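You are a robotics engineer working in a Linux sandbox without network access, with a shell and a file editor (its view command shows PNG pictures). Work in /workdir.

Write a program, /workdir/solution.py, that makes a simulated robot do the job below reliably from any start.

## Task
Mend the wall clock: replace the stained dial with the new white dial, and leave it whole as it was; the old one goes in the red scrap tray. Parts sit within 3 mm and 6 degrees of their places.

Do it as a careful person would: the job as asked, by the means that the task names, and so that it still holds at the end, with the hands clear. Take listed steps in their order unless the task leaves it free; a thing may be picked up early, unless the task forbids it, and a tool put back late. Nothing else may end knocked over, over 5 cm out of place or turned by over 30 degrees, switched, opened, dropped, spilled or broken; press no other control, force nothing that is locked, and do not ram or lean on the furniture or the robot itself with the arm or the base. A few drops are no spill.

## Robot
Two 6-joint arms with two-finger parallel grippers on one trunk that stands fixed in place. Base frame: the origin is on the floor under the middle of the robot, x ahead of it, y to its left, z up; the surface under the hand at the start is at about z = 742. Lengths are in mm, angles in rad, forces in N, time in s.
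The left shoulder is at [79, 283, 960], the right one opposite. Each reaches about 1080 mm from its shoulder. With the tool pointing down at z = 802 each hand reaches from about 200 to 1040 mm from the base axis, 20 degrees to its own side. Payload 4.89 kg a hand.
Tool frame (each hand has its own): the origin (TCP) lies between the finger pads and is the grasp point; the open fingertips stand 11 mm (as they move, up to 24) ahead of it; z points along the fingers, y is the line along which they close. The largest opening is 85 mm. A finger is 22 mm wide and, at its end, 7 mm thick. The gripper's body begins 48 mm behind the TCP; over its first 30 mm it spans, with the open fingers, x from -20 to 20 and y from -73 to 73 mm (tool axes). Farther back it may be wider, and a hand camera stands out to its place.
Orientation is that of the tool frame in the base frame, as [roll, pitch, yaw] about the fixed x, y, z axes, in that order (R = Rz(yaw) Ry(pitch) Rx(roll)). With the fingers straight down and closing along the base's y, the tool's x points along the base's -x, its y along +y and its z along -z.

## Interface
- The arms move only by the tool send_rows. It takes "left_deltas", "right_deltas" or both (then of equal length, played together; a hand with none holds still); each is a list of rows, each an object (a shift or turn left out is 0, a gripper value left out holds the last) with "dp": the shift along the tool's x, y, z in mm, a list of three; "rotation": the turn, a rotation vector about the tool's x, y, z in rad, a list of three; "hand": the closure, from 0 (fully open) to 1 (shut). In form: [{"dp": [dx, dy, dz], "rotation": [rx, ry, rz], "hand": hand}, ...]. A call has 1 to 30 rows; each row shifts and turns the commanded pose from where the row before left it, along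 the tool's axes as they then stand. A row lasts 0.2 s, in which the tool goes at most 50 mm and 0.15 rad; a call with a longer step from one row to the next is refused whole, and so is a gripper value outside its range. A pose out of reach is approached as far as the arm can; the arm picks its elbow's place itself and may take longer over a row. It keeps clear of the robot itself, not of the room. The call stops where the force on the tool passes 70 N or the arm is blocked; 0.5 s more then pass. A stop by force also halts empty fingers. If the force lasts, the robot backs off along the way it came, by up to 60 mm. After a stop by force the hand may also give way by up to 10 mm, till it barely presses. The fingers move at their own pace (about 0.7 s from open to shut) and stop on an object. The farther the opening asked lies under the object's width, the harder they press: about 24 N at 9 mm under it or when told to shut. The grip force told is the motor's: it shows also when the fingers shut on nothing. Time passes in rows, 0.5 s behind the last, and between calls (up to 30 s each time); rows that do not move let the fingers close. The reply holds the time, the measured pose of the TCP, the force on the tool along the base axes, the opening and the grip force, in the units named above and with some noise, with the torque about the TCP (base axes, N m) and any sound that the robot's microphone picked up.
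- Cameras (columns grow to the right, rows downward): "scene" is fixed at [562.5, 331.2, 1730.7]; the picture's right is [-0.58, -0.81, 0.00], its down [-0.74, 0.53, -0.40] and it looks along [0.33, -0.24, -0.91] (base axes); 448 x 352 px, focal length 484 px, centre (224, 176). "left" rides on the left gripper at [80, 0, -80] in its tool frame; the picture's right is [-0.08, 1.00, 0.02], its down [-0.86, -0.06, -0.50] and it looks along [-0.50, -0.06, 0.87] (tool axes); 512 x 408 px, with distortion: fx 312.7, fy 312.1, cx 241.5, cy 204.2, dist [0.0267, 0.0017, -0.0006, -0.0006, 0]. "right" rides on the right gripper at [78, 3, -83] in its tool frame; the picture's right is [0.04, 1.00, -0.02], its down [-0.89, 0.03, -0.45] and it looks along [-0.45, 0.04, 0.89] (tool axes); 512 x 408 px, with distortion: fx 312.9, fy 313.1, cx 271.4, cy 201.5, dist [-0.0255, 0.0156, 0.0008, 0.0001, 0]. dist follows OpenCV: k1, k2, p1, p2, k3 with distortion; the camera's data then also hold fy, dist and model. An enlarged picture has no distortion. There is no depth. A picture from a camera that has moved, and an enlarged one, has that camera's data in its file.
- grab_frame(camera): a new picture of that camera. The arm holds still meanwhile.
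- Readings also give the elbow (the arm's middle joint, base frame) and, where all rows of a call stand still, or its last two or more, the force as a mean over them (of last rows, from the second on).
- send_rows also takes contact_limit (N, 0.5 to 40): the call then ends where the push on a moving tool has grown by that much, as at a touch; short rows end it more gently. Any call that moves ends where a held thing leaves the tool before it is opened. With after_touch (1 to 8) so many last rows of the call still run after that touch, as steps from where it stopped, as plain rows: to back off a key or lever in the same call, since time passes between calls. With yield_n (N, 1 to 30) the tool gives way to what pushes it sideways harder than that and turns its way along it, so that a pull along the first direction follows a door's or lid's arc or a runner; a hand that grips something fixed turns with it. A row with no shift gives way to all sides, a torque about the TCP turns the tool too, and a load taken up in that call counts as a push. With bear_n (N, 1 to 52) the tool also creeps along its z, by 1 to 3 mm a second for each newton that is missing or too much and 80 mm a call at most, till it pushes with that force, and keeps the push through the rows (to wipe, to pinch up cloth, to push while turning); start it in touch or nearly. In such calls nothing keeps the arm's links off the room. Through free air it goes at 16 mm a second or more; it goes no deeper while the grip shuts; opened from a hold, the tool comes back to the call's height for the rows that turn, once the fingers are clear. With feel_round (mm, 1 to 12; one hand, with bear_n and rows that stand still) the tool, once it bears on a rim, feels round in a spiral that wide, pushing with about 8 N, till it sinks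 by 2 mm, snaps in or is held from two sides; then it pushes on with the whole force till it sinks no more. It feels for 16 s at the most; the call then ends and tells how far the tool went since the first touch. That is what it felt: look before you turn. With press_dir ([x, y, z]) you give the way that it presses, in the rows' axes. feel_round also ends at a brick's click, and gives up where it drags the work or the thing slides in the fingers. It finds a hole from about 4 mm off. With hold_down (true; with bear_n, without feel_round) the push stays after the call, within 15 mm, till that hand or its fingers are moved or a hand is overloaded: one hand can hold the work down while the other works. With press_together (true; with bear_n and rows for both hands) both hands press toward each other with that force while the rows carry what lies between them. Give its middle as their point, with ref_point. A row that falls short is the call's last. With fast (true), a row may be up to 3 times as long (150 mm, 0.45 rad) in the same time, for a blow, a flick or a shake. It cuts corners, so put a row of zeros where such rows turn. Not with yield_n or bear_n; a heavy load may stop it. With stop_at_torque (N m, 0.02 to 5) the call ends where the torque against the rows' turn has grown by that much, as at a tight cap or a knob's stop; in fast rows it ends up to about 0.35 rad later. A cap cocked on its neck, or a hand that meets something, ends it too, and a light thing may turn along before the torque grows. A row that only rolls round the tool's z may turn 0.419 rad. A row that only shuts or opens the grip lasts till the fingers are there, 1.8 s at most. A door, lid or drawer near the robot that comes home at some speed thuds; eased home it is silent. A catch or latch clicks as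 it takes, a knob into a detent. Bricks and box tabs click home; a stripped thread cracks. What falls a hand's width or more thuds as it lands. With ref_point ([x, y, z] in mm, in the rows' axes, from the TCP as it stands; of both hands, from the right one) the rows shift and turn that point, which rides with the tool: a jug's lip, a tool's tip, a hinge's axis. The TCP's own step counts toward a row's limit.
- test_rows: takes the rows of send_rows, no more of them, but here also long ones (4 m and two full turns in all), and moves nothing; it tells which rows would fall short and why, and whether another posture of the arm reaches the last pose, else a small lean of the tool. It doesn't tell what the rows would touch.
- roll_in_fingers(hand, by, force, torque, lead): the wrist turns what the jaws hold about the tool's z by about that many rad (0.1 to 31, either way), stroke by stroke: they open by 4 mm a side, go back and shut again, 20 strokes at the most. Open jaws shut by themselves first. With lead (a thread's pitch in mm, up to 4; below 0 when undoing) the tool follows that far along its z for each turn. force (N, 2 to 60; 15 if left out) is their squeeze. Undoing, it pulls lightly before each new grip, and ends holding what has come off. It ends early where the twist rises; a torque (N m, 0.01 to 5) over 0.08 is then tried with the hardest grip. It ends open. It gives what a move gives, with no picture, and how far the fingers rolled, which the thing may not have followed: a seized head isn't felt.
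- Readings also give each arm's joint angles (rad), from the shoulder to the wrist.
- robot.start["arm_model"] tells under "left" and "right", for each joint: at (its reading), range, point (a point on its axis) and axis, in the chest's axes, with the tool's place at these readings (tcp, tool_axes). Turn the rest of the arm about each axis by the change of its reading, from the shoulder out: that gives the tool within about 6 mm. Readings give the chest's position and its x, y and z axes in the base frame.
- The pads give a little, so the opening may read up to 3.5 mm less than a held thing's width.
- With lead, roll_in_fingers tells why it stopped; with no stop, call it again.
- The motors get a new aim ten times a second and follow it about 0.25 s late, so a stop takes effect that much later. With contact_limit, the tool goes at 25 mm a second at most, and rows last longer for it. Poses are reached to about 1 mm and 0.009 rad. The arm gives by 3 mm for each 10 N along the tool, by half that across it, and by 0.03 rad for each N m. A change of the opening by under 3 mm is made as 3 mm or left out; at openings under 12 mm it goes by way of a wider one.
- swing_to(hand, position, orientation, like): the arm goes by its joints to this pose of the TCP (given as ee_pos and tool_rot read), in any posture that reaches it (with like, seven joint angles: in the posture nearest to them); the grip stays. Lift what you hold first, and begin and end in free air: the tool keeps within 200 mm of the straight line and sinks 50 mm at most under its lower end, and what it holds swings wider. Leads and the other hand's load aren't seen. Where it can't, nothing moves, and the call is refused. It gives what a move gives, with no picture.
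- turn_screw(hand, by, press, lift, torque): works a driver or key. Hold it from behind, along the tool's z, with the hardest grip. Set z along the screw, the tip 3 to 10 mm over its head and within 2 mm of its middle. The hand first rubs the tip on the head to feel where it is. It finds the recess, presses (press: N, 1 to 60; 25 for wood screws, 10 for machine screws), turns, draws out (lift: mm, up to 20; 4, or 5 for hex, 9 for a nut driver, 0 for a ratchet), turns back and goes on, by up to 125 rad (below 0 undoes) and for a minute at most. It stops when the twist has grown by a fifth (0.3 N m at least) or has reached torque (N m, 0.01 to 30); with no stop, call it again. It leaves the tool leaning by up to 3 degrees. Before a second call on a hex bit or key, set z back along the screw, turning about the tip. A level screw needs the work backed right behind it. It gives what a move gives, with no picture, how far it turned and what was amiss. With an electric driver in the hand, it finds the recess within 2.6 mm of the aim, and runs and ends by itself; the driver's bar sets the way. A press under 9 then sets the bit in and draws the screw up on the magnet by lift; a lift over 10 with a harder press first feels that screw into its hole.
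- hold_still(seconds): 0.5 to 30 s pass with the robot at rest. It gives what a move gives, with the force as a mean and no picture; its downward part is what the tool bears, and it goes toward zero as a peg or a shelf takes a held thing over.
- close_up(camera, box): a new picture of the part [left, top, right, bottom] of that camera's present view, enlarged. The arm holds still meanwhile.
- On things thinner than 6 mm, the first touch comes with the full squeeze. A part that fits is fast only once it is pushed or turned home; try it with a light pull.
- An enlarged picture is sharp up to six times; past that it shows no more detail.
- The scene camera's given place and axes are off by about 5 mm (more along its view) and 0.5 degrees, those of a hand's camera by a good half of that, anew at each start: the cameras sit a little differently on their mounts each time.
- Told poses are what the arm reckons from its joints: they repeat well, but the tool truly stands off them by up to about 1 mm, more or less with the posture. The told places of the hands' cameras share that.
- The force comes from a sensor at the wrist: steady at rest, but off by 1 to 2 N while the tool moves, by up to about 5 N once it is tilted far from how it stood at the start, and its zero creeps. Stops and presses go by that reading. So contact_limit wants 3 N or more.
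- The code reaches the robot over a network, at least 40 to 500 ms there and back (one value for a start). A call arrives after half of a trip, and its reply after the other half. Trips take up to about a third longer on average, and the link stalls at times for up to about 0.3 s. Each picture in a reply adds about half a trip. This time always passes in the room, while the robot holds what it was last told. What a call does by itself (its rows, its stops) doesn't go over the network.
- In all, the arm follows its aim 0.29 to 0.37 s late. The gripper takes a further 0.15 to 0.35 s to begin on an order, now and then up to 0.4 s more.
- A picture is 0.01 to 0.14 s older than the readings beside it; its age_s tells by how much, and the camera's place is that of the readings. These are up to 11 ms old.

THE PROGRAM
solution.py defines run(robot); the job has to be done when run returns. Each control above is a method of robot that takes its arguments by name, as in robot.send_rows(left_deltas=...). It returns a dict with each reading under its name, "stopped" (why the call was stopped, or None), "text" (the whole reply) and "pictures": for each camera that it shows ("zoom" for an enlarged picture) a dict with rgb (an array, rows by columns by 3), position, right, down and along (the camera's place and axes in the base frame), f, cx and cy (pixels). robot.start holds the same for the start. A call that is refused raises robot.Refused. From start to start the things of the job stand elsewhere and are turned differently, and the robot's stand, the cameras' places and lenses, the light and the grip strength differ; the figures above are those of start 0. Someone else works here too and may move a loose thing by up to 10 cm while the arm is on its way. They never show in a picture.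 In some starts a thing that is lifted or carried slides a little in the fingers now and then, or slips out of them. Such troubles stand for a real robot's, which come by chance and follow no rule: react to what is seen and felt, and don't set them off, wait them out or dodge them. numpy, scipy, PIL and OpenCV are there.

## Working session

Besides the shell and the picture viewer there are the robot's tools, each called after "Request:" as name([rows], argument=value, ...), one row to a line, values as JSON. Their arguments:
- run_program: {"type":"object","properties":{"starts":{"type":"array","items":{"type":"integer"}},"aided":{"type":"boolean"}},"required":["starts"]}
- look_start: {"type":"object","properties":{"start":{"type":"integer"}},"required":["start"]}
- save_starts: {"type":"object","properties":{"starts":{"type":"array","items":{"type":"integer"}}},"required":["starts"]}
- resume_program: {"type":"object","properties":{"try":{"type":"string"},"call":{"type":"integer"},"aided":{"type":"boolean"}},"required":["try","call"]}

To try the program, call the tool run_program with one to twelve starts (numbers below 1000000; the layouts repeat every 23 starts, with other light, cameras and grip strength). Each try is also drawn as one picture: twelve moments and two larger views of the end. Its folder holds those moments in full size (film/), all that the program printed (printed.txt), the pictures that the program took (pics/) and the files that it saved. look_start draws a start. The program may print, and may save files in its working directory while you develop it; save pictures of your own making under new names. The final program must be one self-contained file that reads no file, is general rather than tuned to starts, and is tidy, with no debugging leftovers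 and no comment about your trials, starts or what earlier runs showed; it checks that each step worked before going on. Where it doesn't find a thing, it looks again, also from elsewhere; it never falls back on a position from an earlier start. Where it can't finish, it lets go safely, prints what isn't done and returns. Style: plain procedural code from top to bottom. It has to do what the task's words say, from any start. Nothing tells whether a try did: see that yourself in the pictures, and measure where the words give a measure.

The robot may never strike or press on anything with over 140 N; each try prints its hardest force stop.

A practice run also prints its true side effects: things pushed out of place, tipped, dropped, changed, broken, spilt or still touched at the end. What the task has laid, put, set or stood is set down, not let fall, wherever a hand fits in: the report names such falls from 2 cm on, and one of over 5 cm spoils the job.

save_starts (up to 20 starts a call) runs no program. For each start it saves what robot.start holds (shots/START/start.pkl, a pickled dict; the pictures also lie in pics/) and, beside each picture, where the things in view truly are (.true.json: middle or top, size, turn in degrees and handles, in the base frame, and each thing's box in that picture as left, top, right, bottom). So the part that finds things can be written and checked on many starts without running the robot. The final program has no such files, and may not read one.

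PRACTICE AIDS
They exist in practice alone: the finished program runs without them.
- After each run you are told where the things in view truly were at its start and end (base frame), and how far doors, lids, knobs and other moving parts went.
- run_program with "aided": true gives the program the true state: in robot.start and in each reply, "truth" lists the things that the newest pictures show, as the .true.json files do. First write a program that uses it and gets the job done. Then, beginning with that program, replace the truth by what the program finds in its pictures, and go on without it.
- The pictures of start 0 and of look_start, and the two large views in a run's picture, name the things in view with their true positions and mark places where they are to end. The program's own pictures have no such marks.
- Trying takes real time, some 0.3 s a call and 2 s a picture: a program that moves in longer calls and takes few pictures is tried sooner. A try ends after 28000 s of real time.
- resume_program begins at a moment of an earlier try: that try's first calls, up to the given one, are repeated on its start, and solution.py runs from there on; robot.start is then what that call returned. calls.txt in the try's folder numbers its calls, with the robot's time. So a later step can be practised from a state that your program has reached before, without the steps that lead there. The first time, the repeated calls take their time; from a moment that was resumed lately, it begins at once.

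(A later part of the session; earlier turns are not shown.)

```bash
cd /workdir && cat src/60_find.py
```

```text
# ---------------------------------------------------------------- finding things

FLAT = [3, 3, 0.5, 0, 0, 0.1]
FREE = [3, 3, 3, 0.04, 0.04, 0.1]
POOR_MARK, FAIR_MARK, GOOD_MARK = 0.3, 0.42, 0.5
FAIR_MATCH = 0.33


def set_clock(w, pose):
    change = pose @ inverse(w.pose["case"])
    for name in ["case"] + w.stack:
        w.pose[name] = change @ w.pose[name]


def spot_clock(w, view):
    """Find the clock and its rough size in a picture from afar."""
    eye = place_of(view.pose)
    rise = eye[2] - w.bench
    seeds = scatter(level((820, 100, w.bench)), 520, 6, heights=(-0.05 * rise, 0, 0.05 * rise))
    pose, mark = search(w, [view], clock_shape(w), seeds, 6, [4, 4, 0.025 * rise, 0, 0, 0])
    if mark < FAIR_MARK:
        return False
    ratio = rise / (eye[2] - pose[2, 3])
    w.scale *= ratio
    w.pose["case"] = level(eye + ratio * (place_of(pose) - eye))
    w.pose.update({name: seat_of(w, name) for name in w.stack})
    return True


def survey_clock(w):
    """Measure the clock's pose and size, the bench's height and the main hand's camera, from several sides."""
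    shape, top = clock_shape(w), 50 * UP * w.scale
    sighted = target = place_of(w.pose["case"]) + top
    outward = np.arctan2(*(target - w.shoulder[w.main])[1::-1])
    views, rays = [], []
    for turn, lean, distance in ((0, 0, 230), (1.3, -0.4, 200), (0, -0.4, 200), (-1.5, 0.2, 200), (-0.7, 0, 260), (0.7, 0, 260)):
        view = go_and_see(w, w.main, target, distance, outward + np.pi + turn, lean)
        pose, mark = search(w, [view], shape, scatter(level(target - top), 120, 4, heights=(-12, 0, 12)), 4, [3, 3, 6, 0, 0, 0])
        if mark > FAIR_MARK:
            if views and np.linalg.norm(place_of(pose) + top - target) > 25:
                views, rays = [], []
            target = place_of(pose) + top
            views.append(view)
            rays.append(target - place_of(view.pose))
        if len(views) == 4:
            break
    if len(views) < 3:
        raise Setback("the clock was not seen well from near")
    eyes, rays = np.array([place_of(view.pose) for view in views]), np.array(rays)
    *middle, ratio = np.linalg.lstsq(np.c_[np.tile(np.eye(3), (len(views), 1)), -rays.ravel()], eyes.ravel(), rcond=None)[0]
    w.scale *= ratio
    foot = np.array(middle) - top * ratio
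    noon, _ = max((read_noon(w, view, level(foot + 32 * UP * w.scale)) for view in views), key=lambda result: result[1])
    pose = level(foot, yaw_of(noon))

    def poses_at(x):
        cameras = [inverse(view.told @ w.tweak[w.main] @ frame(x[5:8], x[8:])) for view in views]
        clock = pose @ level(x[:3], x[3]) @ np.diag([w.scale + x[4]] * 3 + [1])
        return [camera @ clock for camera in cameras] + [camera @ view.tool for camera, view in zip(cameras, views)]

    x = fit([(view, shape) for view in views] + [finger_sight(view) for view in views], poses_at,
            [5, 5, 5, 0.05, 0.03, 2, 2, 2, 0.01, 0.01, 0.01], reach=2.5)
    w.tweak[w.main] = w.tweak[w.main] @ frame(x[5:8], x[8:])
    w.scale += x[4]
    w.pose["case"] = pose @ level(x[:3], x[3])
    w.pose.update({name: seat_of(w, name) for name in w.stack})
    w.bench = w.pose["case"][2, 3]
    for view in views:
        view.pose = view.told @ w.tweak[w.main]
    if min(mark_of(w, [view], shape, w.pose["case"]) for view in views) < GOOD_MARK:
        raise Setback("the pictures of the clock do not agree")


def align_scene_camera(w, view):
    """Shift the scene camera's place so that it sees the clock where it was measured."""
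    seeds = scatter(w.pose["case"], 36, 4, heights=(-15, 0, 15))
    pose, mark = search(w, [view], clock_shape(w), seeds, 4, [3, 3, 6, 0, 0, 0], tries=1)
    if mark > FAIR_MARK:
        view.pose = frame(place_of(w.pose["case"]) - place_of(pose)) @ view.pose
        w.tweak["scene"] = inverse(view.told) @ view.pose


def read_clock_turn(w, views):
    """Update how the clock is turned, from its dial or else from the case's own marks. Returns whether that worked."""
    if w.stack and w.stack[0] in DIALS:
        pose, match = read_noon(w, views[0], w.pose[w.stack[0]])
        pose = refine(w, views[:1], clock_shape(w, w.stack[0]), pose, [0, 0, 0, 0, 0, 0.02])
        pose, sure = pose @ inverse(w.pose[w.stack[0]]) @ w.pose["case"], match > FAIR_MATCH
    else:
        marks = make_shape([NOON_MARKS], SHAPES["case"].tubes)
        turned = scatter(w.pose["case"], 0, 1, np.arange(-0.7, 0.7, 0.01))
        pose, mark = search(w, views[-1:], marks, turned, 1.5, [0.1, 0.1, 0.3, 0, 0, 0.01], tries=3)
        sure = mark > FAIR_MARK and in_sight(w, views[-1], pose, NOON_MARKS) > 0.7
    if sure:
        set_clock(w, level(place_of(w.pose["case"]), yaw_of(pose)))
    return sure


def track_clock(w, views):
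    """Update the clock's pose from these pictures, the first of them a wide one. Returns whether it is now known."""
    shape, before, was_known = clock_shape(w), w.pose["case"], w.clock_known
    w.clock_known = False
    for reach, spacing in ((4, 2), (140, 4)):
        pose, mark = search(w, views[:1], shape, scatter(before, reach, spacing), spacing, [2, 2, 0, 0, 0, 0], tries=1 + reach // 40)
        if mark > FAIR_MARK:
            break
    else:
        return False
    if in_sight(w, views[0], pose, 63 * UP[None]):
        set_clock(w, refine(w, views, shape, pose, [1, 1, 0, 0, 0, 0]))
        w.clock_known = read_clock_turn(w, views) or (was_known and apart(pose, before) < 2.5)
        set_clock(w, refine(w, views, shape, w.pose["case"], [1, 1, 0, 0, 0, 0]))
    elif apart(pose, before) < 4:
        w.clock_known = was_known
    else:
        set_clock(w, pose)
    return w.clock_known


def read_pointers(w, view):
    """Update where the pointers on the clock point, as far as this picture shows them."""
    for name in set(w.stack) & set(POINTERS):
        blade = make_shape([blade_of(SHAPES[name])], clock_shape(w, name).tubes)
        if in_sight(w, view, w.pose[name], blade.edges) > 0.7:
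            turned = scatter(w.pose[name], 0, 1, np.arange(0, 6.28, 0.03))
            pose, mark = search(w, [view], blade, turned, 1, [0, 0, 0, 0, 0, 0.03], tries=2)
            if mark > max(GOOD_MARK, mark_of(w, [view], blade, w.pose[name]) + 0.1):
                w.pose[name] = pose


def red_footprint(w, view, points):
    """For points on the bench: 1 where the red tray may stand, -1 where it does not, 0 where that is hidden."""
    red, other = True, False
    for height in (TRAY_FLOOR, TRAY_RIM):
        colours, seen = flatten(view, points + height * UP)
        colours = cv2.GaussianBlur(colours, (0, 0), 0.8) + 4
        paleness = colours[..., 1] / colours[..., 0]
        reddish = (paleness < min(0.62, 0.8 * np.percentile(paleness[seen], 70) if seen.any() else 0)) & (colours[..., 2] > 0.62 * colours[..., 1])
        red, other = red & reddish & seen, other | (~reddish & seen)
    return red.astype(np.float32) - other


def spot_tray(w, view):
    red = ndimage.binary_opening(ndimage.binary_fill_holes(red_footprint(w, view, map_plane(w.bench)) > 0), disc(8))
    labels, count = ndimage.label(red)
    if not count:
        return False
    cells = MAP_CELLS[labels == 1 + np.bincount(labels.ravel())[1:].argmax()]
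    middle, size, degrees = cv2.minAreaRect(cells.astype(np.float32))
    if min(size) < 130 * w.scale or max(size) > 260 or len(cells) * CELL ** 2 < 0.9 * size[0] * size[1]:
        return False
    w.pose["tray"], w.tray_size = level((*middle, w.bench), np.radians(degrees)), np.array(size)
    return True


def track_tray(w, view):
    """Update the tray's pose from a picture that shows part of it."""
    steps = np.arange(-260, 261, 2.0)
    shifts = grid(steps, steps, [0]).reshape(len(steps), -1, 3)
    results = []
    for turn in np.radians(np.arange(-45, 46, 2.5)):
        pose = w.pose["tray"] @ level((0, 0, 0), turn)
        footprint = red_footprint(w, view, apply(pose, shifts))
        cover = ndimage.uniform_filter(footprint, 2 * np.round(w.tray_size / 4 - 0.5) + 1, mode="constant")
        merit = cover - 1e-4 * np.linalg.norm(shifts, axis=2) - 0.02 * abs(turn)
        results.append((merit.max(), pose @ frame(shifts.reshape(-1, 3)[merit.argmax()])))
    merit, pose = max(results, key=lambda result: result[0])
    if merit > 0.08:
        w.pose["tray"] = pose
    return merit > 0.08


def is_white(w, view, pose):
    """Whether the dial at this pose has the white face."""
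    colours, seen = flatten(view, apply(pose, (np.arange(12, 30, 2)[:, None, None] * heading(np.arange(0, 6.28, 0.2)) + 3 * UP) * w.scale))
    return seen.any() and np.median(colours[seen][:, 2] / (colours[seen][:, 0] + 1)) > 0.68


def confirmed(w, views, name, pose, mark, spread):
    """A pose that a search came up with, a dial's with its 12 read off the numerals; or None if this is not that part."""
    if name in DIALS:
        view = max(views, key=lambda each: in_sight(w, each, pose, DIAL.edges))
        pose, match = read_noon(w, view, pose)
        sure = mark > POOR_MARK and match > FAIR_MATCH and is_white(w, view, pose) == (name == "white dial")
        return refine(w, views, DIAL, pose, spread) if sure else None
    if name in CLICKING:
        pose = pose @ level((0, 0, 0), yaw_of(inverse(pose) @ w.pose[name]))
    return pose if mark > FAIR_MARK else None


def spot_white_dial(w, camera):
    """Find the white dial: enlarge the palest round patches in a camera's picture till one shows its face."""
    colours, seen = flatten(w.last_view[camera], map_plane(w.bench + 6))
    pale, seen = np.log(colours[..., 2] + 10) * seen, seen.astype(np.float32)
    inner, around = (cv2.filter2D(np.dstack([pale, seen]), -1, kernel / kernel.sum()) for kernel in
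                     (disc(52), disc(96) & ~np.pad(disc(76), 5)))
    merit = (inner[..., 0] / (inner[..., 1] + 1e-3) - around[..., 0] / (around[..., 1] + 1e-3)) * (inner[..., 1] > 0.7) * (around[..., 1] > 0.3)
    merit[np.linalg.norm(MAP_CELLS - place_of(w.pose["case"])[:2], axis=2) < 150] = 0
    for _ in range(3):
        spot = level((*MAP_CELLS.reshape(-1, 2)[merit.argmax()], w.bench))
        merit[np.linalg.norm(MAP_CELLS - place_of(spot)[:2], axis=2) < 80] = 0
        view = look_closely(w, camera, apply(spot, grid((-75, 75), (-75, 75), [0])))
        pose, mark = search(w, [view], DIAL, scatter(spot, 24, 2), 2, [3, 3, 5, 0, 0, 0])
        pose = confirmed(w, [view], "white dial", pose, mark, FLAT)
        if pose is not None:
            w.pose["white dial"] = level((*pose[:2, 3], w.bench), yaw_of(pose))
            return True
    return False


def corners_of(w, name, pose, margin):
    middles, radii, heights = bulk_of(w, name, np.eye(4))
    return apply(pose, grid((-radii[0] - margin, (middles[:, 0] + radii).max()), (-radii[0] - margin, radii[0] + margin), (0, heights[0])))


def find_lying(w, hand, view, name):
    """Update the pose of a loose part that is still about where it was. Returns whether it is."""
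    shape, spread = SHAPES[name], FLAT[:5] + [0.1 * (name in POINTERS)]
    seeds = scatter(w.pose[name], 12, 2, (-0.2, 0, 0.2) if name in POINTERS else (0,))
    pose, mark = search(w, [view], shape, seeds, 2, spread, level(place_of(w.pose[name])))
    if name in SMALL and mark > POOR_MARK:
        view = look_closely(w, hand, corners_of(w, name, pose, 8))
        pose, mark = search(w, [view], shape, pose[None], 1, np.multiply(spread, 0.4), level(place_of(pose)))
    pose = confirmed(w, [view], name, pose, mark, FLAT)
    if pose is None or (name not in DIALS and mark < GOOD_MARK):
        return False
    w.pose[name] = pose
    return True


def resting_poses(w, name, spot, reach, count):
    """Random poses in which a part may have come to rest near a spot."""
    faces = [(0, 0, 0)] * 2 + [(1.57, 0, 0), (-1.57, 0, 0), (np.pi, 0, 0)] * (name in SMALL)
    faces = w.dice.choice(faces, count)
    slant = w.dice.normal(0, 0.2, (count, 3)) * [1, 1, 0] * (w.dice.random((count, 1)) < (0.3 if name in SMALL else 0.9))
    slant[:, 1] += 0.12 * np.abs(np.sin(faces[:, 0])) * (name in POINTERS)
    angles, yaws = w.dice.uniform(0, 2 * np.pi, (2, count))
    poses = level(spot + reach * np.sqrt(w.dice.random((count, 1))) * heading(angles), yaws) @ frame(turn=slant) @ frame(turn=faces)
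    hull, heights = apply(poses, hull_of(w, name)), terrain(w, [name], margin=w.dice.choice([-3, 1]))
    heights[heights == w.bench + w.clutter] = w.bench
    return raised(poses, (map_value(heights, hull) - hull[..., 2]).max(1))


def hunt(w, hand, name, spot, reach):
    """Look at a spot from two sides for a part that may lie there any way up. Returns its pose, its mark and the pictures."""
    region = spot + (reach + np.abs(hull_of(w, name)).max()) * heading(np.arange(0, 6.28, 0.5))
    yaw = np.arctan2(*(w.shoulder[hand] - spot)[1::-1]) + w.dice.uniform(-0.5, 0.5)
    views = []
    for turn in sorted((-0.9, 0.9), key=lambda each: abs(wrap(yaw + each - yaw_of(w.aim[hand])))):
        go_and_see(w, hand, spot, 130 + 0.4 * np.ptp(region[:, 0]), yaw + turn)
        views.append(look_closely(w, hand, region))
    lookalikes = [other for kind in (SMALL, DIALS) for other in kind if name in kind and other != name]
    seeds, hub = [scatter(seat_of(w, name), 0, 1, np.arange(0, 6.28, 0.1))], level(5 * UP)
    for _ in range(4 + int(reach) // 8):
        poses = resting_poses(w, name, spot, reach, 20000)
        for other in lookalikes:
            poses = poses[np.linalg.norm(place_of(poses @ hub) - place_of(w.pose[other] @ hub), axis=1) > 13]
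        seeds.append(poses[np.argsort(-marks_of(w, views, SHAPES[name], poses, 1.5))[:200]])
    spread = [2, 2, 2, 0.15, 0.15, 0.15 * (name in POINTERS)] if name in SMALL else FREE[:5] + [0]
    return *search(w, views, SHAPES[name], np.vstack(seeds), 2.5, spread, tries=16), views


def find_again(w, hand, name):
    """Find a part that was moved or has fallen, ever farther from where it was. Returns whether that worked."""
    last = place_of(w.pose[name])
    for spot, reach in ((last, 50), (last, 130), *((last + 200 * way, 130) for way in heading(np.arange(6) * np.pi / 3))):
        spot[2] = min(terrain(w, [name], spot[:2]), w.bench + 35)
        if inside_border(w.front, spot) < -60 or np.linalg.norm((spot - w.shoulder[hand])[:2]) > 1050:
            continue
        pose, mark, _ = hunt(w, hand, name, spot, reach)
        if mark > POOR_MARK:
            pose, mark, views = hunt(w, hand, name, place_of(pose), 14)
            pose = confirmed(w, views, name, pose, mark, FREE)
            if pose is not None and (name in DIALS or mark > GOOD_MARK):
                w.pose[name] = pose
                if apart(pose, w.pose["case"]) < 4 and pose[2, 3] < w.bench + (31 if name == "bezel" else 62) * w.scale:
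                    w.stack.append(name)
                elif whereabouts(w, name) == "bench":
                    w.pose[name] = level((*pose[:2, 3], w.bench), yaw_of(pose))
                return True
    return False


def locate(w, hand, name):
    """Find a thing: from where the hand is, then from other places."""
    view = look(w, hand)
    if name not in ("tray", "case", *w.stack):
        if find_lying(w, hand, view, name) or find_again(w, hand, name):
            return
        raise Setback(f"the {name} was not found")
    for distance, yaw in ((280, np.pi), (260, np.pi / 2), (260, -np.pi / 2), (380, np.pi), (200, np.pi)):
        if name == "tray" and track_tray(w, view):
            return
        if name != "tray" and track_clock(w, [view]):
            read_pointers(w, view)
            return
        view = go_and_see(w, hand, place_of(w.pose[name]), distance, yaw)
    raise Setback(f"the {name} was not found")


def measure_grip(w, view):
    """Update how the held part sits in the fingers. Returns whether the picture shows that."""
    name, pose = w.held, view.tool @ inverse(w.grip)
    w.pose[name] = pose
    pivot = view.tool @ frame((0, 0, 19), (0, np.arctan2(w.grip[2, 0], w.grip[2, 2]), 0))
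    if name in SMALL:
        turns = np.arange(-0.3, 0.31, 0.1) if name in POINTERS else [0]
        slips = grid(np.arange(-9, 9.1, 1.5), [0], np.arange(-6, 6.1, 2), [0], np.arange(-0.6, 0.61, 0.15), turns)
        spacing, spread = 1.5, [1.5, 0.4, 1.5, 0.01, 0.1, 0.1 * (name in POINTERS)]
    else:
        slips = grid(np.arange(-12, 13, 4), [0], (-4, 0, 4), (-0.08, 0, 0.08), np.arange(-0.6, 0.61, 0.075), (-0.06, 0, 0.06))
        spacing, spread = 3, [2, 1, 2, 0.04, 0.05, 0.04]
    seeds = pivot @ frame(slips[:, :3], slips[:, 3:]) @ inverse(pivot) @ pose
    as_before = search(w, [view], SHAPES[name], pose[None], spacing / 2, np.multiply(spread, 0.5), pivot)
    slid = search(w, [view], SHAPES[name], seeds, spacing, spread, pivot, tries=10)
    found = confirmed(w, [view], name, *(slid if slid[1] > as_before[1] + 0.02 else as_before), FREE)
    if found is not None:
        w.pose[name], w.grip = found, inverse(found) @ view.tool
    return found is not None


def take_stock(w):
    """Find the clock, the white dial and the tray, and map the bench."""
    first = {hand: make_view(w, hand, w.robot.start["pictures"][hand]) for hand in HANDS}
    for hand in HANDS:
        move(w, hand, [rest_pose(w, hand)], 40, 85)
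    for hand in HANDS:
        align_to_fingers(w, hand, [first[hand], look(w, hand)])
    if not any(spot_clock(w, look(w, camera)) for camera in ("scene", *HANDS)):
        raise Setback("the clock was not found")
    w.main = min(HANDS, key=lambda hand: np.linalg.norm(place_of(w.pose["case"]) - w.shoulder[hand]))
    map_bench(w, [*w.last_view.values(), *first.values()])
    survey_clock(w)
    rest(w, w.main)
    align_scene_camera(w, look(w, "scene"))
    views = [w.last_view["scene"], *first.values(), *(look(w, hand) for hand in HANDS)]
    for name in ("tray", "white dial"):
        for camera, aside in (("scene", 0), ("left", 280), ("right", -280), ("left", 0), ("right", -450)):
            if camera in HANDS:
                go_and_see(w, camera, place_of(w.pose["case"]) + [40, aside, 0], 420, np.pi)
            if spot_tray(w, w.last_view[camera]) if name == "tray" else spot_white_dial(w, camera):
                break
        else:
            raise Setback(f"the {name} was not found")
    map_bench(w, views)
```

```bash
cd /workdir && cat src/70_plan.py
```

```text
# ---------------------------------------------------------------- choosing grips and places

WALL_FLARE = 0.195
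HOVER = 4.0
WIDTH = {"bezel": 25.0, "cap": 16.0, "hour hand": 18.0, "minute hand": 18.0, "stained dial": 3.0, "white dial": 3.0}


def opening(w, name):
    return 13.0 if name in DIALS else WIDTH[name] * w.scale + 14


def pinches(places, yaws, rolls, leans, depth):
    """Tool poses whose pads, however they lean, are centred on `places` and reach `depth` below them."""
    side, slant = np.where(leans < 0, -1.0, 1.0), np.maximum(np.abs(leans), 1e-6)
    ahead = np.minimum(21 * np.cos(slant) - np.maximum(0, depth - 21 * np.sin(slant)) * np.tan(slant), depth / np.tan(slant))
    low_corner = np.c_[-side * (ahead - depth * np.tan(slant)) / 2, 0 * side, np.full(len(side), -depth)]
    return (level(places, yaws) @ frame(turn=np.outer(rolls, [1, 0, 0])) @ frame(low_corner) @ FINGERS_DOWN
            @ frame(turn=np.outer(leans, [0, 1, 0])) @ frame(np.outer(side, [10.5, 0, 0])))


def grips_for(w, name):
    """The ways to hold a part, as tool poses in its frame, with a cost for each."""
    s = w.scale
    if name in SMALL:
        askew = (0, -0.35, 0.35) if name in POINTERS else np.arange(-2, 4) * np.pi / 6
        end, askew, leans = grid((0, np.pi), askew, (0, -0.15, 0.15, -0.3, 0.3)).T
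        top = (10 if name in POINTERS else 11) * s
        grips = pinches(top * UP, end + askew, 0 * leans, leans, top - 1.6)
        costs = 6 * np.abs(leans) + (2.0 if name in POINTERS else 0.3) * (askew != 0) + 0.6 * (end == 0)
    else:
        leans = [0] if name == "bezel" else (-0.3, -0.15, 0, 0.2, 0.4, 0.6, 0.8)
        where, side, leans = grid(np.radians(np.arange(30, 331, 10)), (-1, 1), leans).T
        radius, top, depth, flare = (73.2, 30, 11, 0) if name == "bezel" else (63.4, 16, 13 * s - 1.5, WALL_FLARE)
        grips = pinches((radius * heading(where) + top * UP) * s, where + side * np.pi / 2, side * flare, leans, depth)
        costs = 4 * leans ** 2 + 2 * np.maximum(0, -leans)
    return grips @ frame((0, 0, -tip_length(WIDTH[name] * s))), costs


def tumbled_grips(w, name):
    """The ways to hold a small part that lies any way up: across its hub or by the hub's two ends."""
    pose, tip = w.pose[name], tip_length(WIDTH[name])
    askew = np.r_[np.arange(16) * np.pi / 8, np.arctan2(pose[2, 1], pose[2, 0]) + np.array([0, np.pi])]
    middles = np.vstack([level(5 * UP * w.scale, askew),
                         frame(BULK[name][0][3] / 2 * UP * w.scale, [(np.pi / 2, 0, 0), (-np.pi / 2, 0, 0)])])
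    swing, along, deep = grid(np.arange(0, 6.28, np.pi / 20), (-7, -3, 0, 3, 7), (0, 3.4)).T
    grips = np.vstack(middles[:, None] @ frame(turn=np.outer(swing, [0, 1, 0])) @ frame(np.c_[along, 0 * deep, deep - tip]))
    costs = np.tile(np.abs(along) / 5 + (deep == 0), len(middles)) + 2 * (np.pi - tilt_of(pose @ grips))
    blade = apply(inverse(grips), blade_of(SHAPES[name])[:, :3] * w.scale)
    on_blade = ((np.abs(blade[..., 0]) < 12) & (np.abs(blade[..., 1]) > 8) & (blade[..., 2] < tip + 0.7)).any(1)
    good = ~on_blade & (tilt_of(pose @ grips) > np.pi - 1.15) & (np.abs((pose @ grips)[:, 2, 1]) < 0.5)
    return grips[good], costs[good]


def crowding(w, name, tools):
    """A cost for each tool pose by how much of the gripper, closing on a part, would be inside other things or near them."""
    shut, wide = WIDTH[name] * w.scale / 2, opening(w, name) / 2
    across = np.linspace(shut + 3, wide + 7, 5)
    points = apply(tools, np.vstack([gripper_points(2 * wide), grid(np.linspace(-11, 11, 5), np.r_[across, -across], tip_length(2 * shut) - np.array([0, 8]))]))
    inside, near = ((points[..., 2] < terrain(w, [name], points[..., :2], margin)).sum(1) for margin in (0, 2.5))
    return np.where(inside < 16, inside + near / 5, np.inf)


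def standing(w, name, grips):
    """By grip: the pose over the ground, as upright as the tool can lean, in which a part is let go; and its cost."""
    leaning = FINGERS_DOWN @ frame(turn=np.outer(np.arange(-0.6, 0.95, 0.1), [0, 1, 0]))
    poses = np.vstack([np.tile(np.eye(4), (1, len(grips), 1, 1)), leaning[:, None] @ inverse(grips)])
    poses[..., :3, 3] = 0
    tools = poses @ grips
    lowest = np.minimum(apply(poses, hull_of(w, name))[..., 2].min(-1), apply(tools, gripper_points(WIDTH[name]))[..., 2].min(-1) - 0.5)
    costs = np.where(tools[..., 2, 2] < -0.55, 6 * tilt_of(poses) - lowest / 2, np.inf)
    return raised(poses, -lowest)[costs.argmin(0), np.arange(len(grips))], costs.min(0)


def touches(w, hand, points, leans):
    """Tool poses that put the shut fingertips on points, from all sides, with a cost for each."""
    which, yaws, leans = grid(np.arange(len(points)), np.radians(np.arange(0, 360, 15)), leans).T
    tools = pinches(points[which.astype(int)], yaws, 0 * leans, leans, 0.01) @ frame((0, 0, -tip_length(0)))
    return tools, 2 * leans ** 2 + strain(w, hand, raised(tools, 3), 0, terrain(w))


def helping_touches(w, helper, points):
    """Touches for the second hand, which leans away to its own side."""
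    tools, costs = touches(w, helper, points, np.r_[-9:-5, 6:12] / 10)
    return tools, costs + 4 + 4 * SIDE[helper] * unit(tools[:, :2, 2])[:, 1]


def side_by_side(tools, gap, others, costs):
    """The best of the second hand's poses, and their costs beside each of the first hand's poses."""
    best = np.argsort(costs)[:40000 // max(len(tools), 20)]
    room = room_between(tools, gap, raised(others[best], HOVER))
    return others[best], np.where(room > 4, costs[best] + np.maximum(0, 16 - room) / 3, np.inf)


def steadying_poses(w, helper, name):
    """Poses in which the second hand holds the clock down, near its middle, while this part is pulled off; and their costs."""
    s, case = w.scale, w.pose["case"]
    between_pointers = heading(np.radians(np.r_[45:250:25, 295, 320]))
    spots = np.vstack([radius * between_pointers + 35 * UP for radius in (27, 33, 42)])
    if name == "bezel":
        spots = np.vstack([spots, 70.7 * UP])
    tools, costs = helping_touches(w, helper, apply(case, spots * s))
    costs += np.repeat(np.hypot(spots[:, 0], spots[:, 1]), len(costs) // len(spots)) / 7
    points = apply(inverse(case) @ tools, gripper_points(0))
    over_rim = np.where(np.hypot(points[..., 0], points[..., 1]) > 60 * s - 4, points[..., 2], 200).min(1) - (57 if name == "bezel" else 40) * s
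    return tools, costs + np.where(over_rim > 10, np.maximum(0, 18 - over_rim) / 5, np.inf)


def tray_places(w, grips):
    """Poses of the old dial in the tray that leave room for its tab and the outer finger: by turn and by grip."""
    turns = level((0, 0, 0), np.radians(np.arange(0, 360, 10)))[:, None]
    dial = np.vstack([65 * heading(np.radians(np.arange(0, 360, 10))), grid([75], (-6, 6), [0])]) * w.scale
    finger = apply(grips, grid((-11, 11), (-20, 20), (0, 20)))
    points = apply(turns, np.concatenate([np.tile(dial, (len(grips), 1, 1)), finger], 1))[..., :2]
    room = (w.tray_size - 2 * TRAY_WALL - np.ptp(points, axis=2)).min(-1) / 2
    middles = np.concatenate([-(points.min(2) + points.max(2)) / 2, np.full(room.shape + (1,), TRAY_FLOOR)], -1)
    return w.pose["tray"] @ frame(middles) @ turns, np.maximum(0, min(12, room.max()) - room) / 3


def places_for(w, name, goal, grips):
    """The part's possible poses at a goal ("clock", "tray" or "bench"), by place and by grip, and their costs."""
    if goal == "tray":
        return tray_places(w, grips)
    if goal == "clock":
        return np.tile(seat_of(w, name), (1, len(grips), 1, 1)), np.zeros((1, len(grips)))
    tumbled = tilt_of(w.pose[name]) > 0.7
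    spots, spot_costs = parking_places(w, name, np.arange(8) * np.pi / 4 if tumbled else (0, -0.8, 0.8), 160)
    spot_costs += 0 if tumbled else np.abs(wrap(yaw_of(spots) - yaw_of(w.pose[name])))
    poses, costs = standing(w, name, grips)
    return spots[:, None] @ poses, spot_costs[:, None] + costs


def reach_costs(w, hand, name, tools, ignoring=None):
    """The cost of handling a part at these tool poses and just above them."""
    return strain(w, hand, tools, opening(w, name), terrain(w, [name, ignoring])) / 2 + strain(w, hand, raised(tools, 60)) / 2


def plan_move(w, name, goal):
    """Choose the hand, the grip and the place for taking a part to its goal.

    Where no grip serves both ends, the plan leads to a place on the bench from which one does."""
    grips, grip_costs = tumbled_grips(w, name) if name in SMALL and whereabouts(w, name) == "astray" else grips_for(w, name)
    here = grip_costs + crowding(w, name, w.pose[name] @ grips) + w.setbacks * w.dice.random(len(grips))
    best = np.argsort(here + standing(w, name, grips)[1])[:440]
    grips, grip_costs, tools = grips[best], grip_costs[best], w.pose[name] @ grips[best]
    hands = HANDS if name in DIALS else [w.main]
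    places, place_costs = places_for(w, name, goal, grips)
    taking = {hand: here[best] + (hand != w.main) + (strain(w, hand, tools) + strain(w, hand, raised(tools, 60))) / 2 for hand in HANDS}
    if name in CLICKING and name in w.stack:
        taking[w.main] += side_by_side(tools, WIDTH[name], *steadying_poses(w, OTHER[w.main], name))[1].min(1)
    leaving = {hand: place_costs + reach_costs(w, hand, name, places @ grips, goal) for hand in hands}
    plans = []
    for hand in hands:
        costs = taking[hand] + leaving[hand]
        place, grip = np.unravel_index(costs.argmin(), costs.shape)
        plans.append((costs.min(), hand, grips[grip], goal, places[place, grip]))
    if min(plan[0] for plan in plans) > (5 if name in DIALS else 1e6):
        stops, stop_costs = parking_places(w, name, np.radians(np.arange(0, 360, 30)), 600)
        there = {hand: reach_costs(w, hand, name, stops[:, None] @ grips) for hand in HANDS}
        onward = np.min([(there[hand] + grip_costs + (hand != w.main) + leaving[hand].min(0)).min(1) for hand in hands], axis=0)
        for hand in HANDS:
            costs = 2 + taking[hand] + there[hand] + (stop_costs + np.minimum(onward, 30))[:, None]
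            place, grip = np.unravel_index(costs.argmin(), costs.shape)
            plans.append((costs.min(), hand, grips[grip], "bench", stops[place]))
    cost, *plan = min(plans, key=lambda each: each[0])
    if not np.isfinite(cost):
        raise Setback(f"no grip takes the {name} to the {goal}")
    return plan
```

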